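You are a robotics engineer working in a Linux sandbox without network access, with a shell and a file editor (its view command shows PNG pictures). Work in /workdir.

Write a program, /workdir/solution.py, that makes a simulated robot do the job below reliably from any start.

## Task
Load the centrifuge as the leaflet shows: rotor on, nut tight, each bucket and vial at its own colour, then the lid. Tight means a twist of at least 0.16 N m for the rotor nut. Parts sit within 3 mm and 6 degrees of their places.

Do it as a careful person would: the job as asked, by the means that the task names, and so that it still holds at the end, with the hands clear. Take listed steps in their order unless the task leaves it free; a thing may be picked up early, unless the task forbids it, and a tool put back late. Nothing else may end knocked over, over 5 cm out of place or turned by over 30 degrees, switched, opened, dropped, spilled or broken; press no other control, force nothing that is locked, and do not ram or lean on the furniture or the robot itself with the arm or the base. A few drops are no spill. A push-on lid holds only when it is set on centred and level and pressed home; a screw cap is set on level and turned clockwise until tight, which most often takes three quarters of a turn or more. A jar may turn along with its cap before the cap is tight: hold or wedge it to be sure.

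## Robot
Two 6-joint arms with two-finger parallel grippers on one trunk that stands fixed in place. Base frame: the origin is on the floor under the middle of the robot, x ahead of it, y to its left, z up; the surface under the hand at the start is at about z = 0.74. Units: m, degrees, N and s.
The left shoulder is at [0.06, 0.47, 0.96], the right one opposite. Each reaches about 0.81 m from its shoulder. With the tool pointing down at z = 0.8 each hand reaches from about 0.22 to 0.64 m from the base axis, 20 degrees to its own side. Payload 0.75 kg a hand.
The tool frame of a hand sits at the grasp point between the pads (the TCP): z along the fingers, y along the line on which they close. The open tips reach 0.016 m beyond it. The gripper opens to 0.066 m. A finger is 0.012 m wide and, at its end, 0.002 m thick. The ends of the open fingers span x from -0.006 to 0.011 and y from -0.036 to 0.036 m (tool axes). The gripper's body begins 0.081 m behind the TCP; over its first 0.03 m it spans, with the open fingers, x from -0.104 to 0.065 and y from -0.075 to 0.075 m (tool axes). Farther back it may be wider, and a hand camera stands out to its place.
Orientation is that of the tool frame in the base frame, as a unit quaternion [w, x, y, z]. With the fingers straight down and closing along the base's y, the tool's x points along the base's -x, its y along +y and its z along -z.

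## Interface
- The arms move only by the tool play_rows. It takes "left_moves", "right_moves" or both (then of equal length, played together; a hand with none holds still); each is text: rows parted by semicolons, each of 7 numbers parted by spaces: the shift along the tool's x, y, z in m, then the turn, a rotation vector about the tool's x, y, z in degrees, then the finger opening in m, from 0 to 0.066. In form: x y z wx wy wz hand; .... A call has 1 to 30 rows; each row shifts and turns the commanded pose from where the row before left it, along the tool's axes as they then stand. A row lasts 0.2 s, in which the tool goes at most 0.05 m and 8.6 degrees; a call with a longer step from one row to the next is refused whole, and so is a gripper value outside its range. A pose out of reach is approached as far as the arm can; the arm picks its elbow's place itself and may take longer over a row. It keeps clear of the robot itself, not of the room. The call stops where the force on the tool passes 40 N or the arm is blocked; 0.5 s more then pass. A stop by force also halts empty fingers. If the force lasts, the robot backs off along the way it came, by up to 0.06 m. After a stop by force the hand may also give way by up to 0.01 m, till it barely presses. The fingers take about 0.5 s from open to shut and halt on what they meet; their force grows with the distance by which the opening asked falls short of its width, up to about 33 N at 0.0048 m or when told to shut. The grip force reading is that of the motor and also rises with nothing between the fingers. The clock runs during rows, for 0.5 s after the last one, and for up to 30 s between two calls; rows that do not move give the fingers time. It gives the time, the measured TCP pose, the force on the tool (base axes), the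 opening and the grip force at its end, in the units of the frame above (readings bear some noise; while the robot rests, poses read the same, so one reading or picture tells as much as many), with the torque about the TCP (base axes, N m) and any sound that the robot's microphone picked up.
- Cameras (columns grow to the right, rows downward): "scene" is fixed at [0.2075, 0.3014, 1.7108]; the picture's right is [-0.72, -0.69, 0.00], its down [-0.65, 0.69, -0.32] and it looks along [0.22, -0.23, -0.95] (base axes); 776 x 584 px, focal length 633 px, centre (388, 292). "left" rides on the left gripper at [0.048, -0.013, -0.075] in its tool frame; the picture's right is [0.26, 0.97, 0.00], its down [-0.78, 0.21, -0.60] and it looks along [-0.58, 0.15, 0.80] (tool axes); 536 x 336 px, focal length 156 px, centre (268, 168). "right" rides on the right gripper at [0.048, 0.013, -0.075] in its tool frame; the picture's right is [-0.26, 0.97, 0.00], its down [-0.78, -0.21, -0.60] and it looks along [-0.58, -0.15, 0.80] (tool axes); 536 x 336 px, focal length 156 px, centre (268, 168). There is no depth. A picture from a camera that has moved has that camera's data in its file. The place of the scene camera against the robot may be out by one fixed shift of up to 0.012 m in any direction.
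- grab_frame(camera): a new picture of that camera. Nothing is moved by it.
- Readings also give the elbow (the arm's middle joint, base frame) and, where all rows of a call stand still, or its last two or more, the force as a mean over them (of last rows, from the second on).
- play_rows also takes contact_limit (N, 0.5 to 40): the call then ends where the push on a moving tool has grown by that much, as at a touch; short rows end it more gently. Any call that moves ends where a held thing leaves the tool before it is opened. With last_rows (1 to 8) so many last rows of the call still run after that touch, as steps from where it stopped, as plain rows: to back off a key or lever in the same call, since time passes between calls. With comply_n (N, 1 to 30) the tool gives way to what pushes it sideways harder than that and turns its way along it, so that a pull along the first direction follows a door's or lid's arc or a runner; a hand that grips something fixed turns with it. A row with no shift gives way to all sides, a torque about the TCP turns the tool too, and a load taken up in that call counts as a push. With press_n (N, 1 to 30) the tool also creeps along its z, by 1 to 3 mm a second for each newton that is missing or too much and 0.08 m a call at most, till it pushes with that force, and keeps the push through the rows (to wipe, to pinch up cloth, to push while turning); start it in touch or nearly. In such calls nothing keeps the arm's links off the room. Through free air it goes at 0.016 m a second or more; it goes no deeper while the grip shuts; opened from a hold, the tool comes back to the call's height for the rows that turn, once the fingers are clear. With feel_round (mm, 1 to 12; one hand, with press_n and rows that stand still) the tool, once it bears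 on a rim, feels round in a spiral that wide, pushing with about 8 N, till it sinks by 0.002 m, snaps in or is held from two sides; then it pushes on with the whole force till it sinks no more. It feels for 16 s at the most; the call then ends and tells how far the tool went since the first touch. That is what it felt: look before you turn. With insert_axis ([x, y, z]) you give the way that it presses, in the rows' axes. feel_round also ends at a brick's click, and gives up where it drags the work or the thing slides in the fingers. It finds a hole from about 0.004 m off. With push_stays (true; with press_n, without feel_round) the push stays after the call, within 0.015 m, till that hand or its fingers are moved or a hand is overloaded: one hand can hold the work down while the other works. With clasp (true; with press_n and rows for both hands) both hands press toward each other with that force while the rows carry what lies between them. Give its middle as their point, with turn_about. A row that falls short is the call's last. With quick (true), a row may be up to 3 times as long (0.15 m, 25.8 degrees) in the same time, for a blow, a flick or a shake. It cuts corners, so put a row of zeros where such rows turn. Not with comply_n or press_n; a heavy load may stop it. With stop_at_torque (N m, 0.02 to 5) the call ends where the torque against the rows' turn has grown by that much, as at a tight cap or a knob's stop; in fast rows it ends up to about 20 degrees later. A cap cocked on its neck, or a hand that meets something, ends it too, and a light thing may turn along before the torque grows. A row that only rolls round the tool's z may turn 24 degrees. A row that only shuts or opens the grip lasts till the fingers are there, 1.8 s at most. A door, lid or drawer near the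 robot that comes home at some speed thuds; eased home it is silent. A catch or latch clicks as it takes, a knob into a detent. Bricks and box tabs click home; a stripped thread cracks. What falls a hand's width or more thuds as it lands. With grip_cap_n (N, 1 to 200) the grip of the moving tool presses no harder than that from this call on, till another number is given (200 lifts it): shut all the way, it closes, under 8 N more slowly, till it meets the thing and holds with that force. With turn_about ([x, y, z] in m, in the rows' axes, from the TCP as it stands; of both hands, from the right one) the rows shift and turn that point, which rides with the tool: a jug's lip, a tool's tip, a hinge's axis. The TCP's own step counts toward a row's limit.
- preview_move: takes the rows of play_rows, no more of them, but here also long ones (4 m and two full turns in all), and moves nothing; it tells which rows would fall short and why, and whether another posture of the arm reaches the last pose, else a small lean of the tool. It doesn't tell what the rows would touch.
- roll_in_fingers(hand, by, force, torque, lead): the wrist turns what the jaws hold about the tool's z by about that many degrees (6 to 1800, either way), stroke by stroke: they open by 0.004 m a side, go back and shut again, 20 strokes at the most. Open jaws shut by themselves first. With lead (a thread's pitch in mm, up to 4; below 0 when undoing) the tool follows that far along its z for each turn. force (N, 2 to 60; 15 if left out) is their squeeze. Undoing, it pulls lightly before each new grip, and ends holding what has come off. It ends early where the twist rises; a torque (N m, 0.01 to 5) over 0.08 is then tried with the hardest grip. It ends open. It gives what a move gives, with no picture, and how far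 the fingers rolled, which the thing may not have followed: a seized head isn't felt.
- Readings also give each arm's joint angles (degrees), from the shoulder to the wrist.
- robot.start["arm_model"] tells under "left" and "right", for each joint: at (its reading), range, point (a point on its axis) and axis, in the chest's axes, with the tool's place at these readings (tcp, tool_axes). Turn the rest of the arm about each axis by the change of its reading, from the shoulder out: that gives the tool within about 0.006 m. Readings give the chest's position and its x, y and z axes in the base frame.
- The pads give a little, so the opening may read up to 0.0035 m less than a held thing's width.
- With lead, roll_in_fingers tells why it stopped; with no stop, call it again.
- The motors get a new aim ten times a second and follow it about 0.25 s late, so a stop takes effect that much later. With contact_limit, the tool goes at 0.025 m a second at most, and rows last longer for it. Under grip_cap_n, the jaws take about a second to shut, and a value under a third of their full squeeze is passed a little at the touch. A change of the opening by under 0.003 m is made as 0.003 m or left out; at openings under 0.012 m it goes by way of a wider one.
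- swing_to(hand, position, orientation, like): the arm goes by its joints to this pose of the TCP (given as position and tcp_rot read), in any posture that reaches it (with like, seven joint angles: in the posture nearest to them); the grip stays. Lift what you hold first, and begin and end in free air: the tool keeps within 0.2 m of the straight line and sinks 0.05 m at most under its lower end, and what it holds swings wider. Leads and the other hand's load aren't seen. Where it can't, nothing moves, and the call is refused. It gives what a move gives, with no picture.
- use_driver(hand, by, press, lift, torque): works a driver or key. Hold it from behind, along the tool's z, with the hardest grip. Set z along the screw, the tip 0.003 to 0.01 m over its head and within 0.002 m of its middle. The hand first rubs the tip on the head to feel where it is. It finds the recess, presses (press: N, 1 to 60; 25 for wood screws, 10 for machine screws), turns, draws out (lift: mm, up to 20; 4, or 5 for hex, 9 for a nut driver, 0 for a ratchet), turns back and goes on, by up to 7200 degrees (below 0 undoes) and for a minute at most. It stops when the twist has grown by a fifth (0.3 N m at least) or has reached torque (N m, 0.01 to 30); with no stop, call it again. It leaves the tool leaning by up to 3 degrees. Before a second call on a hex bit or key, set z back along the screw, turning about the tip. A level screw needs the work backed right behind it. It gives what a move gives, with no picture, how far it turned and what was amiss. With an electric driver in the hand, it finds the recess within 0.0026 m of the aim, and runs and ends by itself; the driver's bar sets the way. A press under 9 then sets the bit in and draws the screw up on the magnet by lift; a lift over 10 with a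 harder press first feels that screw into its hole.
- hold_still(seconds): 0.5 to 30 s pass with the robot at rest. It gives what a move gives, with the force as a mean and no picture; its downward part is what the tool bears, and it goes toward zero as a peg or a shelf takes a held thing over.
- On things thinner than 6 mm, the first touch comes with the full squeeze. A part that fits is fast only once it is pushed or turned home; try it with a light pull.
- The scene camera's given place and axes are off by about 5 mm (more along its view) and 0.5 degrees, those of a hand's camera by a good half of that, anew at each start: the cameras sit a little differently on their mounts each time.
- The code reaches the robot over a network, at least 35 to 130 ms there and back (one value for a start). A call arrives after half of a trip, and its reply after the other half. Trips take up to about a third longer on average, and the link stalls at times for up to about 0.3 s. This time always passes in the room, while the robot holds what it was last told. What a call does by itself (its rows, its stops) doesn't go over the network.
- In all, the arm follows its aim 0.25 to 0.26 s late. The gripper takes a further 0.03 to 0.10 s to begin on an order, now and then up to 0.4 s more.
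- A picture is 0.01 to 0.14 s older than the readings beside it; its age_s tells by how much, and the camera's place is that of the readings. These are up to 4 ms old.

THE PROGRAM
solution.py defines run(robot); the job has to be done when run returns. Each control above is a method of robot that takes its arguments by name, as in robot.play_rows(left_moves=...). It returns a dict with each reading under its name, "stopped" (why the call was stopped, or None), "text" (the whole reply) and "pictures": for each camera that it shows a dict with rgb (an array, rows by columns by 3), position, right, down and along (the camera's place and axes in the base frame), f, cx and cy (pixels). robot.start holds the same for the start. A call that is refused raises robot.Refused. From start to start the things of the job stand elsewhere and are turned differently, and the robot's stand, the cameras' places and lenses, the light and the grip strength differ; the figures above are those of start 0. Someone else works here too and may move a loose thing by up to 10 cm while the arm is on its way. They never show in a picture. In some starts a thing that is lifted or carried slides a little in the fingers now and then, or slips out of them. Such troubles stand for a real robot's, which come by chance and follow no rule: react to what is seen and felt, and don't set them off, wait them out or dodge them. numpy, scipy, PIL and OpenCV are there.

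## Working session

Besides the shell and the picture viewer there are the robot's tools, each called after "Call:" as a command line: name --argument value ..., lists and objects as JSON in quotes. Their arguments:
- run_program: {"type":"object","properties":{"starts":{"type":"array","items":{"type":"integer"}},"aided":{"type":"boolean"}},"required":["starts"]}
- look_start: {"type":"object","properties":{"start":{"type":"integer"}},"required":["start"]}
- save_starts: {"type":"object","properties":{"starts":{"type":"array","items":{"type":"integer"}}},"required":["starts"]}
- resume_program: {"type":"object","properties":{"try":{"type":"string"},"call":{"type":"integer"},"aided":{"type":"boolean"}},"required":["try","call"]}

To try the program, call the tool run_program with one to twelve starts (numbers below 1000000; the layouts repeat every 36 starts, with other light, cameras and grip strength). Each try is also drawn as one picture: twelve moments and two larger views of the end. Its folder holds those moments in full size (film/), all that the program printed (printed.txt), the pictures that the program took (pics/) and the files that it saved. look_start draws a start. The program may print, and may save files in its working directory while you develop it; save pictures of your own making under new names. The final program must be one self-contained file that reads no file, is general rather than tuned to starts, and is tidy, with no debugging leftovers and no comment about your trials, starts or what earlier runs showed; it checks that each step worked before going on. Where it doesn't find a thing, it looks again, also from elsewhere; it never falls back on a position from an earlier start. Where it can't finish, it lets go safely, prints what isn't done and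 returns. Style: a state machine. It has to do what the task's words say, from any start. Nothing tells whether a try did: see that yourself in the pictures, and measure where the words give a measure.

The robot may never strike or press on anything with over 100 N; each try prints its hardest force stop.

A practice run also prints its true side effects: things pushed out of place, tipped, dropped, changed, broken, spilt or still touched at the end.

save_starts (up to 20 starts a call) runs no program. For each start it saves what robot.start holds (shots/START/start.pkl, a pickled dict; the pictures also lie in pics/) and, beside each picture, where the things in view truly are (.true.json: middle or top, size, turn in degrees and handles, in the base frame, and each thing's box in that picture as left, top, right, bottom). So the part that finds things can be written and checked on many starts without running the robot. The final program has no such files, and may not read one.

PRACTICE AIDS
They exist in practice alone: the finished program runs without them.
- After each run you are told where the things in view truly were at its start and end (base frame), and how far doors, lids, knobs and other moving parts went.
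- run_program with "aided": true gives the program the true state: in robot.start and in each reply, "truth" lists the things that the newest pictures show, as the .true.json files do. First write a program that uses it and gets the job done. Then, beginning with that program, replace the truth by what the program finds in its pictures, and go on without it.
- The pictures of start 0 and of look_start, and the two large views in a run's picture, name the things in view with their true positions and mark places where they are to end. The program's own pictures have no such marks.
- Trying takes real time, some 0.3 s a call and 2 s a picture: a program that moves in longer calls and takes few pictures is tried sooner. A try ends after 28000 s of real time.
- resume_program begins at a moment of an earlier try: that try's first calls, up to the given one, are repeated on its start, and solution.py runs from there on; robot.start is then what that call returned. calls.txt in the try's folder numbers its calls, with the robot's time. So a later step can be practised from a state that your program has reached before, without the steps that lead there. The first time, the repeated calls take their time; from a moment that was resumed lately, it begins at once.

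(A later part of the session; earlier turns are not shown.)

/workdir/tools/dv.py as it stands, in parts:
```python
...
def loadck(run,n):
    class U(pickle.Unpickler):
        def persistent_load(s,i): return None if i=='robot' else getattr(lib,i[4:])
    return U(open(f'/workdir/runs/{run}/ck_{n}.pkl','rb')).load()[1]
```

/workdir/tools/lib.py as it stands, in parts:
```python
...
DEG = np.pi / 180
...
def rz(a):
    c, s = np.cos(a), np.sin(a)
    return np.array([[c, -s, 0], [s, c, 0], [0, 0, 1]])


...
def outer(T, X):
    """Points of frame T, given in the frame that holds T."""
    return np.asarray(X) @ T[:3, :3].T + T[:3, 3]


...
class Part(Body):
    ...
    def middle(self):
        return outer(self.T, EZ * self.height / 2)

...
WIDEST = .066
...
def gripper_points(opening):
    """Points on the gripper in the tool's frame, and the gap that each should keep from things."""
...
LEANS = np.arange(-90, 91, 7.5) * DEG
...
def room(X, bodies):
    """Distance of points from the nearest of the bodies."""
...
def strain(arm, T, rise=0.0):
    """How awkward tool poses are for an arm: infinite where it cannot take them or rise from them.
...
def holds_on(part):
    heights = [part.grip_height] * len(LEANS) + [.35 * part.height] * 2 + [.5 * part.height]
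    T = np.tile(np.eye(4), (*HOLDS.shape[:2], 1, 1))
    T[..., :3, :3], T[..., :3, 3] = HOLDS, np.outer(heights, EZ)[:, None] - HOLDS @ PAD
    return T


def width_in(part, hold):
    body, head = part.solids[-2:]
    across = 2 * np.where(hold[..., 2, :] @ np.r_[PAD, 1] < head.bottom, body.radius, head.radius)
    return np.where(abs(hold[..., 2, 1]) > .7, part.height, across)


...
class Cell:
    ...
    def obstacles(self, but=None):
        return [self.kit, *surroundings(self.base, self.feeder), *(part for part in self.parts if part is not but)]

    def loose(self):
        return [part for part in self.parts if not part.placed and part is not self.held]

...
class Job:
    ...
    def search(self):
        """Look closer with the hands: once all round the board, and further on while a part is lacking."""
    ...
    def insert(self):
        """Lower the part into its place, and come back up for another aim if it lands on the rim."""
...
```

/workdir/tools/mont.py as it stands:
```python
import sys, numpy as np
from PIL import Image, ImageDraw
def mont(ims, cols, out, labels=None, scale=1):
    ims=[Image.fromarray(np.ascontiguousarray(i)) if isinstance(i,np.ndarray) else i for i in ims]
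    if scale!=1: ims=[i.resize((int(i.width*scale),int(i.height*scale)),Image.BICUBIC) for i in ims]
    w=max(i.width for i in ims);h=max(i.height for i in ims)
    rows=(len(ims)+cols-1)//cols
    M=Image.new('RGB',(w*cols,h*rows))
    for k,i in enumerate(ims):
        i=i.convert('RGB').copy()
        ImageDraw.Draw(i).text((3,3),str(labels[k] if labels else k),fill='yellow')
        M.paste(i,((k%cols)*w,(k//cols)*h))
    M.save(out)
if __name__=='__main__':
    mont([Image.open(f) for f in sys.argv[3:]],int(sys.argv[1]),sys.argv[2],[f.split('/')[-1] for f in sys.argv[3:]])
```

View /workdir/view/a.png

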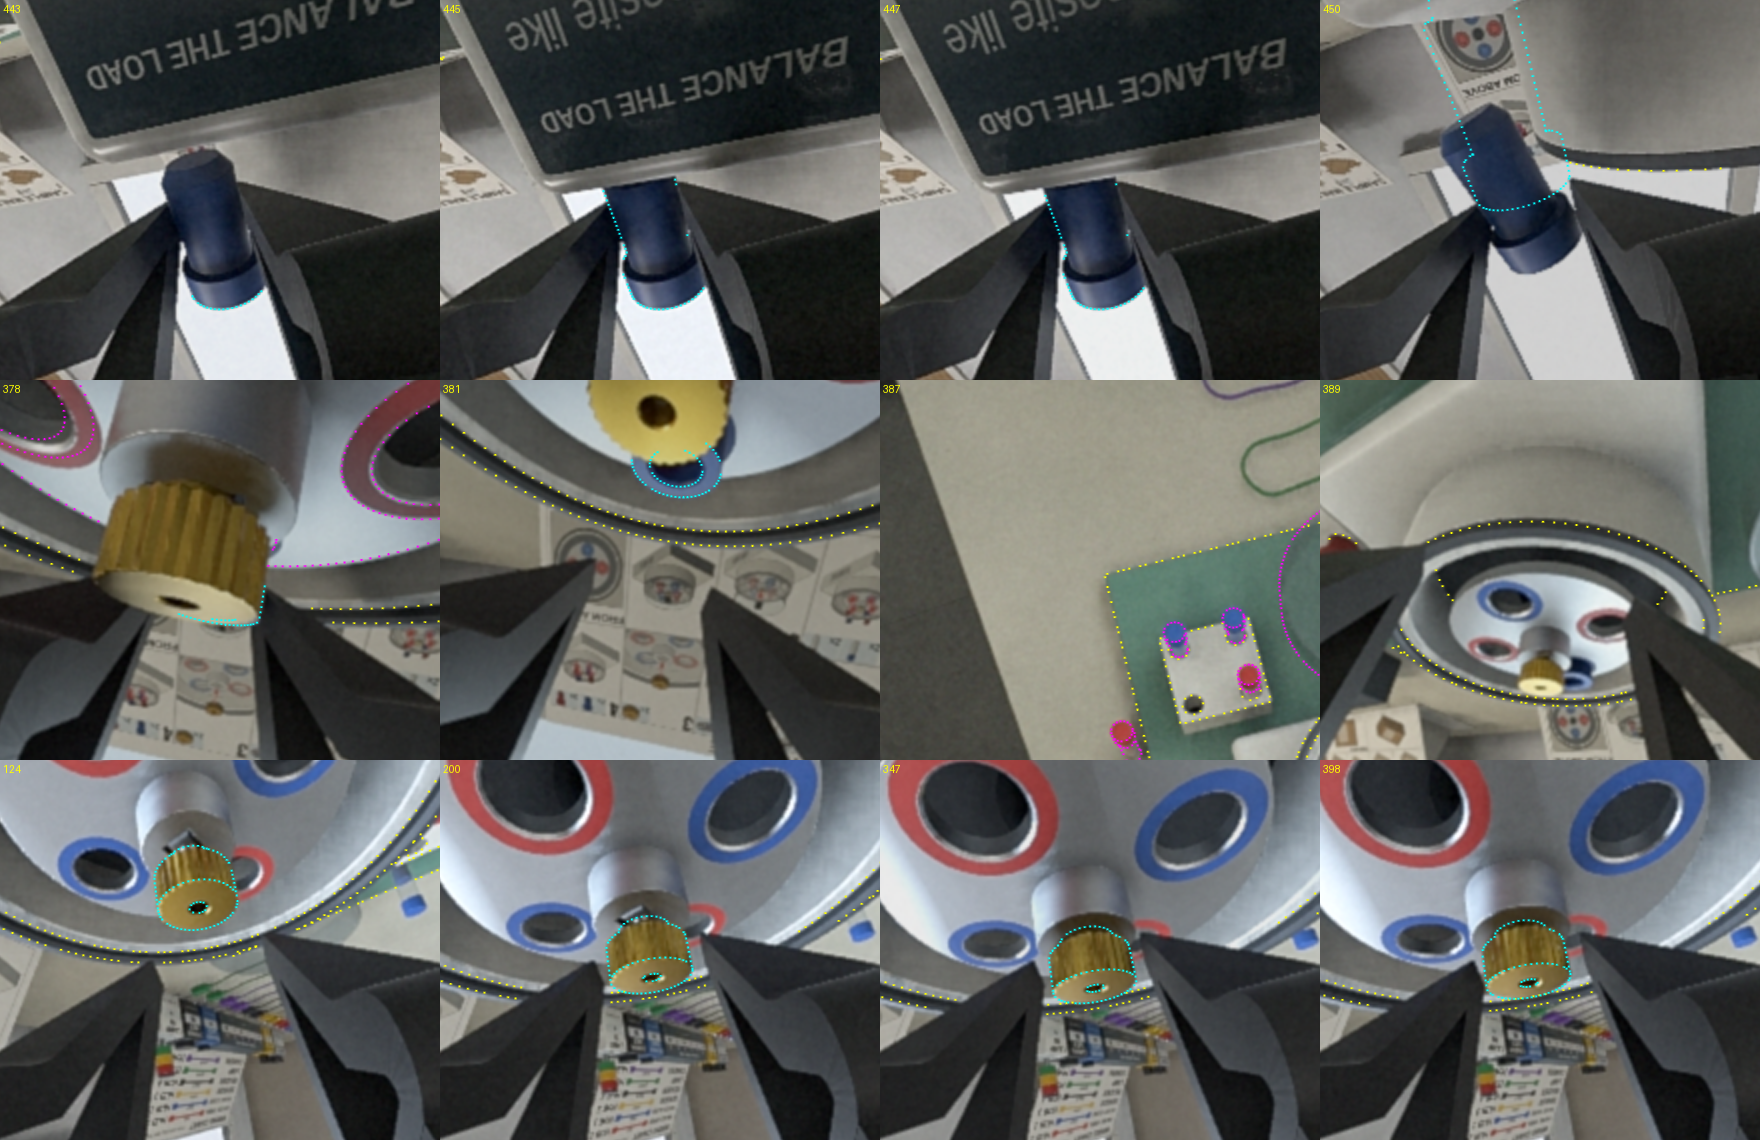

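```bash
cd /workdir/tools && ls ../runs/026_start193 | grep -v '^ck_' ; python - <<'E'
import re,glob
for f in sorted(glob.glob('/workdir/runs/02[356]*/trace.txt')):
    st='';lv=[];ch=[];rz=[]
    for l in open(f):
        m=re.match(r' *(\d+) == (\w+)',l)
        if m: st=m[2]; 
        if st=='tighten' and ' nut ' in l and 'look' in l: lv.append(float(l.split('z')[-1]))
        if m and st=='check' and 'lid' in l: ch=re.search(r'\[(.*?)\]',l)[1].split()
        if st=='check' and 'look' in l and ' lid ' in l: ch+=[l.split('lid')[1].strip()]
        if st=='check' and 'look' in l and ' rotor ' in l and 'nut' not in l: rz.append(l.split('z')[-1].strip())
    if lv: print(f.split('/')[-2],'rotor',rz,'nut',len(lv),lv[0],lv[-1],'%.1f'%(lv[0]-lv[-1]),'lid',ch)
E
cat > /tmp/t1.py <<'E'
import sys; sys.path.insert(0,'/workdir/tools')
from dv import *
for run,n,kind in (('026_start199',379,'vial'),):
    j=loadck(run,n); c=j.cell
    p=[x for x in c.loose() if x.kind==kind][0]; print(p,p.middle.round(4)*1000,p.T[:3,2].round(2))
    holds=holds_on(p); tools=p.T@holds; st=np.array([strain(a,tools,.035) for a in c.arms]).min(0)
    us=np.isfinite(st)&(abs(tools[...,2,1])<.4)&(tools[...,2,2]<.05); res=[]
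    for l,h in np.argwhere(us):
        T=tools[l,h]; w=width_in(p,holds[l,h]); pts,m=gripper_points(min(w+.006,WIDEST)); X=outer(T,pts)
        sp=[(room(X,[b])-.3*m) for b in c.obstacles(p)]; k=np.argmin([s.min() for s in sp]); i=np.argmin(sp[k])
        res.append((sp[k].min(),l,h,k,pts[i],X[i],st[l,h],T[:3,2]))
    for r in sorted(res,key=lambda r:-r[0])[:4]: print('%.1f'%(r[0]*1000),'lean',(LEANS[r[1]]/DEG if r[1]<len(LEANS) else r[1]),r[2]*10,'body',r[3],r[4]*1000,r[5]*1000,'%.1f'%r[6],r[7])
E
python /tmp/t1.py
```

```text
calls.txt
film
film.png
log.pkl
pics
printed.txt
solution.py
trace.txt
views.pkl
023_start2 rotor ['94.4'] nut 34 124.3 118.5 5.8 lid []
023_start23 rotor ['94.3'] nut 35 124.8 119.2 5.6 lid ['36.', '0.', '133.', '92/107 [-0.1 -0.5  1. ]0.6 z105.5']
023_start3 rotor ['0.0', '93.3'] nut 20 122.9 117.6 5.3 lid []
023_start4 rotor ['93.6'] nut 26 124.0 118.3 5.7 lid ['35.', '-0.', '133.', '158/169 [ 0.3  0.1 -0.1]0.0 z104.4']
025_start144 rotor ['0.0', '93.2'] nut 21 123.3 117.4 5.9 lid ['35.', '-1.', '133.', '121/150 [-0.1  0.1  0. ]0.1 z104.5']
025_start146 rotor ['94.5'] nut 45 124.3 119.2 5.1 lid ['37.', '-1.', '133.', '126/167 [-0.5  0.2  0.6]0.2 z105.1']
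025_start147 rotor ['0.0', '94.4'] nut 21 122.5 117.7 4.8 lid ['35.', '-2.', '133.', '123/148 [ 0.2 -0.1  0.2]0.4 z104.7']
025_start149 rotor [] nut 45 124.8 118.7 6.1 lid ['36.', '-1.', '133.', '116/170 [0.3 0.1 0.4]0.9 z104.9']
025_start152 rotor ['93.2'] nut 24 123.1 117.2 5.9 lid ['35.', '-1.', '133.', '143/167 [ 0.1 -0.1 -0.5]0.2 z104.0']
025_start163 rotor ['94.4'] nut 20 124.3 117.8 6.5 lid []
025_start173 rotor ['93.7'] nut 21 123.3 117.9 5.4 lid ['36.', '-0.', '133.', '114/168 [-0.3 -0.7  0.8]0.7 z105.3']
025_start178 rotor ['94.2'] nut 46 124.6 118.7 5.9 lid []
026_start181 rotor ['0.0', '94.4'] nut 32 124.2 118.4 5.8 lid ['36.', '0.', '133.', '114/160 [-0.  -0.2  0.6]0.2 z105.1']
026_start189 rotor ['0.0', '94.5'] nut 45 125.0 119.1 5.9 lid []
026_start190 rotor ['95.9'] nut 342 125.8 120.6 5.2 lid []
026_start191 rotor ['0.0', '93.7'] nut 20 123.2 117.1 6.1 lid ['36.', '-1.', '133.', '132/147 [ 0.1 -0.2 -0.3]0.2 z104.2']
026_start193 rotor ['0.0', '93.1'] nut 23 123.0 117.8 5.2 lid ['37.', '-0.', '133.', '125/150 [-0.1 -0.2 -0.4]0.2 z104.1']
026_start194 rotor ['94.4'] nut 22 124.1 119.1 5.0 lid ['36.', '-0.', '133.', '129/149 [ 0.1 -0.3  0.5]0.3 z105.0']
026_start199 rotor ['94.2'] nut 19 123.8 118.1 5.7 lid []
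026_start204 rotor ['0.0', '93.2'] nut 24 123.4 117.7 5.7 lid ['36.', '-0.', '133.', '140/151 [ 0.1 -0.2 -0.1]0.2 z104.4']
026_start206 rotor ['0.0', '93.4'] nut 23 123.3 117.6 5.7 lid ['35.', '-0.', '133.', '135/153 [-0.1  0.1  0.1]0.1 z104.6']
026_start214 rotor ['94.2'] nut 46 124.6 118.9 5.7 lid []
red vial [-49.7 107.6   9.3] [1.   0.04 0.  ]
-0.8 lean 27 60 body 0 [ -2.1 -35.7  15.5] [-85.12  99.16   6.33] 0.6 [ 0.02 -0.5  -0.87]
-1.1 lean 27 70 body 0 [-18.5 -37.5 -30. ] [-87.13  99.83  53.49] 0.2 [ 0.02 -0.34 -0.94]
-1.2 lean 27 50 body 0 [ -2.1 -35.7  15.5] [-85.11  98.79   7.62] 1.9 [ 0.03 -0.64 -0.77]
-4.9 lean 27 80 body 0 [-14.54 -36.41 -19.  ] [-85.78  94.26  40.18] 0.1 [ 0.01 -0.17 -0.98]
```

```bash
cd /workdir && ls && wc -l src/* && cat src/10_geometry.py src/20_vision.py
```

```text
ba1.pkl
ba2.pkl
build.py
exp
pics
runs
shots
solution.py
src
src_ctx4
start0
tools
view
  165 src/10_geometry.py
  243 src/20_vision.py
   67 src/30_kit.py
  161 src/40_parts.py
  206 src/45_search.py
  287 src/50_arm.py
  150 src/60_plan.py
  181 src/70_cell.py
  356 src/80_job.py
 1816 total
"""Load the centrifuge as its leaflet shows: rotor, nut, buckets, vials, lid.

Everything is reckoned in the frame of the kit board (x away from the robot, y to
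the left, z up from its top face), in metres and radians. Each picture is placed in
that frame by fitting the kit's known edges, which also calibrates the soft arms.
"""
import itertools
from collections import namedtuple
from contextlib import suppress

import cv2
import numpy as np
from scipy.spatial import ConvexHull

DEG = np.pi / 180
EX, EY, EZ = np.eye(3)


# ---------------------------------------------------------------- geometry

def norm(v):
    return np.linalg.norm(v, axis=-1)


def unit(v):
    return v / np.maximum(norm(v), 1e-12)[..., None]


def wrap(angle, period=2 * np.pi):
    return (angle + period / 2) % period - period / 2


def rot(vector):
    return cv2.Rodrigues(np.asarray(vector, float))[0]


def rotvec(R):
    """Rotation vector of a matrix, exact for tiny angles too."""
    v = np.array([R[2, 1] - R[1, 2], R[0, 2] - R[2, 0], R[1, 0] - R[0, 1]]) / 2
    angle = np.arctan2(norm(v), (np.trace(R) - 1) / 2)
    return unit(v) * angle if angle < 3 else cv2.Rodrigues(np.array(R))[0].ravel()


def ry(a):
    c, s = np.cos(a), np.sin(a)
    return np.array([[c, 0, s], [0, 1, 0], [-s, 0, c]])


def rz(a):
    c, s = np.cos(a), np.sin(a)
    return np.array([[c, -s, 0], [s, c, 0], [0, 0, 1]])


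def between(a, b):
    """The smallest rotation that takes direction a to direction b."""
    axis = np.cross(a, b)
    return rot(unit(axis) * np.arctan2(norm(axis), a @ b))


def pose(p=(0, 0, 0), R=np.eye(3)):
    T = np.eye(4)
    T[:3, :3], T[:3, 3] = R, p
    return T


def inverse(T):
    return pose(-T[:3, :3].T @ T[:3, 3], T[:3, :3].T)


def outer(T, X):
    """Points of frame T, given in the frame that holds T."""
    return np.asarray(X) @ T[:3, :3].T + T[:3, 3]


def inner(T, X):
    """Points of the frame that holds T, given in frame T."""
    return (X - T[:3, 3]) @ T[:3, :3]


def nudged(T, step):
    """T shifted by step[:3] and turned about its own origin by step[3:]."""
    return pose(T[:3, 3] + step[:3], rot(step[3:]) @ T[:3, :3])


def shifted(T, shift):
    return pose(T[:3, 3] + shift, T[:3, :3])


def turned(T, point, R):
    """T turned by R about a point."""
    return pose(point + R @ (T[:3, 3] - point), R @ T[:3, :3])


def gap(A, B):
    """The step that nudges A to B."""
    return np.r_[B[:3, 3] - A[:3, 3], rotvec(B[:3, :3] @ A[:3, :3].T)]


def tilt(T):
    return np.arccos(np.clip(T[2, 2], -1, 1))


def heading(T):
    return np.arctan2(T[1, 0], T[0, 0])


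def variances(*spreads):
    return np.diag(np.hstack(spreads) ** 2.0)


def slab_span(start, step, low, high):
    """Where the lines start + t * step enter and leave the range from low to high."""
    step = np.where(abs(step) < 1e-12, 1e-12, step)
    a, b = (low - start) / step, (high - start) / step
    return np.minimum(a, b), np.maximum(a, b)


def corner_distance(excess):
    return norm(np.maximum(excess, 0)) + np.minimum(excess.max(-1), 0)


class Box:
    def __init__(self, xs, ys, zs):
        self.low, self.high = np.transpose([xs, ys, zs])

    def distance(self, X):
        return corner_distance(np.maximum(self.low - X, X - self.high))

    def hides(self, eye, X, reach):
        enter, leave = slab_span(eye, X - eye, self.low, self.high)
        return np.maximum(enter.max(1), 0) < np.minimum(leave.min(1), reach)


class Tube:
    """A cylinder along z, with or without a bore."""

    def __init__(self, radius, bottom, top, bore=0.0, at=(0.0, 0.0)):
        self.radius, self.bottom, self.top, self.bore, self.at = radius, bottom, top, bore, np.array(at)

    def distance(self, X):
        r, z = norm(X[..., :2] - self.at), X[..., 2]
        radial = np.maximum(r - self.radius, self.bore - r) if self.bore else r - self.radius
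        return corner_distance(np.stack([radial, np.maximum(self.bottom - z, z - self.top)], -1))

    def hides(self, eye, X, reach):
        start, step = eye[:2] - self.at, X[:, :2] - eye[:2]
        a, b = (step ** 2).sum(1) + 1e-14, step @ start
        root = np.sqrt(np.maximum(b * b - a * (start @ start - (self.radius - 2e-4) ** 2), 0))
        enter, leave = slab_span(eye[2], X[:, 2] - eye[2], self.bottom + 2e-4, self.top - 2e-4)
        enter = np.maximum(np.maximum(enter, (-b - root) / a), 0)
        leave = np.minimum(np.minimum(leave, (-b + root) / a), reach)
        widest = np.maximum(norm(start + enter[:, None] * step), norm(start + leave[:, None] * step))
        return (enter < leave) & (widest > self.bore + 2e-4)


class Hull:
    """The convex hull of some points, grown by a margin."""

    def __init__(self, points, margin):
        planes = np.unique(ConvexHull(points).equations.round(6), axis=0)
        self.normals, self.levels = planes[:, :3], margin - planes[:, 3]

    def hides(self, eye, X, reach):
        enter, leave = slab_span(self.normals @ eye, (X - eye) @ self.normals.T, -9.0, self.levels)
        return np.maximum(enter.max(1), 0) < np.minimum(leave.min(1), reach)


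# ---------------------------------------------------------------- pictures and edges

LIGHT, DARK, GREEN, RED, BLUE, GOLD, GLASS = range(7)
CHANNELS = np.float32([[1 / 3, 1 / 3, 1 / 3], [-1 / 3, -1 / 3, -1 / 3], [-1.3, 1, -.2],
                       [1, -.7, -.3], [-.8, -.2, 1], [.7, .3, -1], [0, -2, 2]])

# One row for each sample of an edge: its place, the step to the next sample along the
# edge, a direction to the side where its channel is higher, and that channel.
PLACE, ALONG, INSIDE, CHANNEL = slice(0, 3), slice(3, 6), slice(6, 9), 9


def edge_rows(X, along, inside, channel):
    return np.hstack([*np.broadcast_arrays(X, along, inside), np.full((len(X), 1), channel)])


def line(a, b, inside, channel, spacing=0.003):
    a, b = np.array(a, float), np.array(b, float)
    n = max(int(norm(b - a) / spacing), 2)
    return edge_rows(a + (np.arange(n)[:, None] + .5) / n * (b - a), (b - a) / n, inside, channel)


def circle(radius, z, channel, at=(0, 0), within=True):
    """A level circle whose channel is higher within it, or else round it."""
    n = int(np.clip(radius * 2 * np.pi / 0.0015, 16, 150))
    a = (np.arange(n) + .5) * 2 * np.pi / n
    out = np.c_[np.cos(a), np.sin(a), 0 * a]
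    return edge_rows(radius * out + [*at, z], np.cross(EZ, out) * radius * 2 * np.pi / n,
                     -out if within else out, channel)


def rectangle(xs, ys, z, channel, spacing=0.003):
    corners = np.array([(xs[i], ys[j], z) for i, j in ((0, 0), (1, 0), (1, 1), (0, 1))])
    return np.vstack([line(a, b, np.cross(EZ, unit(b - a)), channel, spacing)
                      for a, b in zip(corners, np.roll(corners, -1, 0))])


def outline(tube, eye, channel):
    """The silhouette of a cylinder as seen from eye."""
    rows = []
    for z, face_seen in ((tube.bottom, eye[2] < tube.bottom), (tube.top, eye[2] > tube.top)):
        ring = circle(tube.radius, z, channel)
        side_seen = ((eye - ring[:, PLACE]) * ring[:, INSIDE]).sum(1) < 0
        rows.append(ring[side_seen != face_seen])
    if norm(eye[:2]) > tube.radius:
        for side in (-1, 1):
            a = np.arctan2(eye[1], eye[0]) + side * np.arccos(tube.radius / norm(eye[:2]))
            x, y = tube.radius * np.cos(a), tube.radius * np.sin(a)
            rows.append(line((x, y, tube.bottom), (x, y, tube.top), EZ, channel, 0.0015))
    rows = np.vstack(rows)
    rows[:, INSIDE] = unit([0, 0, (tube.bottom + tube.top) / 2] - rows[:, PLACE])
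    return rows


def placed(T, rows):
    R = T[:3, :3].T
    return np.c_[outer(T, rows[:, PLACE]), rows[:, ALONG] @ R, rows[:, INSIDE] @ R, rows[:, CHANNEL]]


def dome(radius, eye, channel):
    """The silhouette of the lower half of a ball that rests on the origin."""
    towards = eye - EZ * radius
    share = radius / norm(towards)
    rows = placed(pose(EZ * radius + towards * share ** 2, between(EZ, unit(towards))),
                  circle(radius * np.sqrt(max(1 - share ** 2, 0)), 0, channel))
    return rows[rows[:, 2] < radius]


def hidden(solids, eye, X, reach=1.0):
    out = np.zeros(len(X), bool)
    for solid in solids:
        out |= solid.hides(eye, X, reach)
    return out


class Body:
    """Something with a pose, solids that block the view, and edges to look for."""
    solids = ()

    def __init__(self, T):
        self.T = T

    def hides(self, eye, X):
        return hidden(self.solids, inner(self.T, eye), inner(self.T, X))

    def distance(self, X):
        X = inner(self.T, X)
        return np.min([solid.distance(X) for solid in self.solids], 0)


class View:
    """A picture, with the pose T of its camera and the bodies that may block its view."""

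    def __init__(self, picture):
        rgb = np.float32(picture["rgb"])
        u, _, v = np.linalg.svd(np.c_[picture["right"], picture["down"], picture["along"]])
        self.given = pose(picture["position"], u @ v)
        self.T, self.blockers = self.given, []
        self.f, self.centre = picture["f"], np.array([picture["cx"], picture["cy"]]) - .5
        self.size = np.array(rgb.shape[1::-1])
        self.rgb = cv2.GaussianBlur(rgb, (0, 0), .6) * np.float32(np.clip(160 / np.percentile(rgb, 90), .7, 1.8))

    @property
    def eye(self):
        return self.T[:3, 3]

    def project(self, X):
        Y = inner(self.T, X)
        return self.f * Y[..., :2] / np.maximum(Y[..., 2:], 1e-3) + self.centre

    def on_level(self, pixels, z):
        """Where the rays through pixels meet the level z."""
        flat = (pixels - self.centre) / self.f
        rays = np.concatenate([flat, np.ones_like(flat[..., :1])], -1) @ self.T[:3, :3].T
        return self.eye + rays * (z - self.eye[2]) / np.minimum(rays[..., 2:], -1e-3)

    def sees(self, X, but=None):
        u = self.project(X)
        ok = (inner(self.T, X)[:, 2] > 0.02) & (u > 3).all(1) & (u < self.size - 4).all(1)
        for body in self.blockers:
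            if body is not but and ok.any():
                ok[ok] = ~body.hides(self.eye, X[ok])
        return ok

    def edges_of(self, body):
        """The body's edge samples that this view should show, some pixels apart."""
        rows = placed(body.T, body.edges(inner(body.T, self.eye)))
        rows = rows[self.sees(rows[:, PLACE] + .003 * unit(self.eye - rows[:, PLACE]), body)]
        length = norm(self.project(rows[:, PLACE] + rows[:, ALONG]) - self.project(rows[:, PLACE]))
        return rows[np.diff(np.cumsum(np.minimum(length / body.sample_pixels, 1)) // 1, prepend=0) > 0]

    def normals(self, rows):
        """Pixels of edge samples, their normals there, and the pixels gained per metre of shift."""
        X = rows[:, PLACE]
        u = self.project(X)
        tangent = unit(self.project(X + .01 * rows[:, ALONG]) - u)
        n = tangent[:, ::-1] * [1, -1]
        n *= np.where(((self.project(X + 1e-4 * rows[:, INSIDE]) - u) * n).sum(1) < 0, -1, 1)[:, None]
        gain = np.c_[n * self.f, -(n * (u - self.centre)).sum(1)] / inner(self.T, X)[:, 2:]
        return u, n, gain @ self.T[:3, :3].T

    def rises(self, rows, u, n, reach):
        """Offsets along the normals, and how steeply each sample's channel rises there."""
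        offsets = np.arange(-np.ceil(reach) - 1, np.ceil(reach) + 1.1, .5)
        colours = 0
        for aside in (-1, 0, 1):
            at = (u + aside * n[:, ::-1] * [1, -1])[:, None] + offsets[:, None] * n[:, None]
            colours = colours + cv2.remap(self.rgb, np.float32(at), None, cv2.INTER_CUBIC, None, cv2.BORDER_REPLICATE) / 3
        slopes, channel = colours[:, 2:] - colours[:, :-2], rows[:, CHANNEL].astype(int)
        rises = np.einsum("ijk,ik->ij", slopes, CHANNELS[channel])
        # Colour is blurred more than brightness, so brightness sharpens a colour's edge.
        return offsets[1:-1], rises + (channel > DARK)[:, None] * np.clip(rises / 5, 0, 1) * abs(slopes.mean(2))


Fit = namedtuple("Fit", "step cov hits samples")


def lever(gain, arm):
    return np.c_[gain, np.cross(arm, gain)]


def best_guess(J, offsets, rises, cov, faint):
    """The step, about as large as cov allows, that brings most samples onto rising edges."""
    peaks = np.float32(np.clip(rises / (3 * faint[:, None]), 0, 1) * (rises >= np.maximum(
        np.roll(rises, 1, 1), np.roll(rises, -1, 1))))
    root = np.linalg.cholesky(cov)
    A = J @ root
    random = np.random.default_rng(0)
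    scatter, index = np.eye(len(cov)), np.arange(len(J))
    seeds = np.zeros((1, len(cov)))
    for turn in range(7):
        blur = max(np.sqrt(np.median((A @ scatter * A).sum(1))) / (5 if turn == 0 else 3), .7)
        reach = np.arange(-int(6 * blur), int(6 * blur) + 1)
        near = np.max([np.roll(peaks, k, 1) * np.exp(-k * k / (8 * blur ** 2)) for k in reach[::max(int(blur), 1)]], 0)
        near[:, [0, -1]] = 0
        count = 2500 if turn == 0 else 600
        tries = np.vstack([seeds, seeds[random.integers(len(seeds), size=count)]
                           + random.normal(size=(count, len(cov))) @ np.linalg.cholesky(scatter).T])
        bins = np.clip(np.rint((tries @ A.T - offsets[0]) * 2).astype(int), 0, len(offsets) - 1)
        score = near[index, bins].sum(1) - (tries ** 2).sum(1) * (.2 + len(J) / 400)
        seeds = tries[np.argsort(-score)[:12]]
        scatter = np.linalg.inv(np.eye(len(cov)) + A.T @ A / len(J) / blur ** 2 * 1.5) * .6
    return root @ seeds[0]


def align(view, fixed=(), camera_cov=None, loose=None, loose_cov=None):
    """Move the camera and one loose body, as their covariances allow, till the edges match.

    The result's step and cov hold six numbers for the camera, then six for the body;
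    hits and samples count the edge samples of the fixed bodies, then of the loose one.
    """
    prior = np.zeros((12, 12))
    if camera_cov is not None:
        prior[:6, :6] = camera_cov
    if loose:
        prior[6:, 6:] = loose_cov
    # The unknowns are counted in standard deviations along the directions that are free.
    sizes, directions = np.linalg.eigh(prior)
    modes = directions[:, sizes > 1e-12] * np.sqrt(sizes[sizes > 1e-12])
    bodies = [*fixed, *([loose] if loose else [])]
    first = [view.T, loose.T if loose else None]
    weight = cov = np.eye(modes.shape[1])
    step = np.zeros(len(cov))
    hits = samples = (0, 0)
    for stage in ("search", "search", 3.0, 2.0, 1.5, 1.5):
        groups = [view.edges_of(body) for body in bodies]
        rows = np.vstack(groups)
        if len(rows) < 5:
            break
        sizes = [len(group) for group in groups]
        mine = np.repeat([body is loose for body in bodies], sizes)
        faint = np.repeat([body.faint for body in bodies], sizes)
        u, n, gain = view.normals(rows)
        J = np.c_[-lever(gain, rows[:, PLACE] - view.eye), np.zeros((len(rows), 6))]
        if loose:
            J[mine, 6:] = lever(gain, rows[:, PLACE] - loose.T[:3, 3])[mine]
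        J = J @ modes
        if stage == "search":
            spread = np.sqrt(np.percentile((J @ cov * J).sum(1), 75))
            if spread > 1.0:
                some = slice(None, None, len(rows) // 350 + 1)
                offsets, rises = view.rises(rows[some], u[some], n[some], min(3 * spread + 2, 60))
                step = step + best_guess(J[some], offsets, rises, cov, faint[some])
            cov = np.linalg.inv(weight + J.T @ J / len(J) / max(spread / 2, 1) ** 2)
        else:
            offsets, rises = view.rises(rows, u, n, stage)
            k = np.argmax((rises * np.exp(-.5 * (offsets / stage) ** 2))[:, 1:-1], 1) + 1
            before, peak, after = (rises[np.arange(len(k)), k + d] for d in (-1, 0, 1))
            error = offsets[k] + np.clip(.25 * (before - after) / np.minimum(before - 2 * peak + after, -1e-6), -.5, .5)
            trust = np.clip(peak / faint - .7, 0, 1) * (peak > .9 * np.maximum(before, after))
            change = 0 * step
            for _ in range(6):
                w = trust / (1 + ((error - J @ change) / (stage / 3)) ** 2) ** 2 / .8 ** 2
                cov = np.linalg.inv(weight + J.T @ (J * w[:, None]))
                change = cov @ (J.T @ (w * error) - step)
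            step = step + change
            good = (trust > .3) & (abs(error - J @ change) < .8)
            hits, samples = ((good & ~mine).sum(), (good & mine).sum()), ((~mine).sum(), mine.sum())
        view.T = nudged(first[0], modes[:6] @ step)
        if loose:
            loose.T = nudged(first[1], modes[6:] @ step)
    return Fit(modes @ step, modes @ cov @ modes.T, hits, samples)
```

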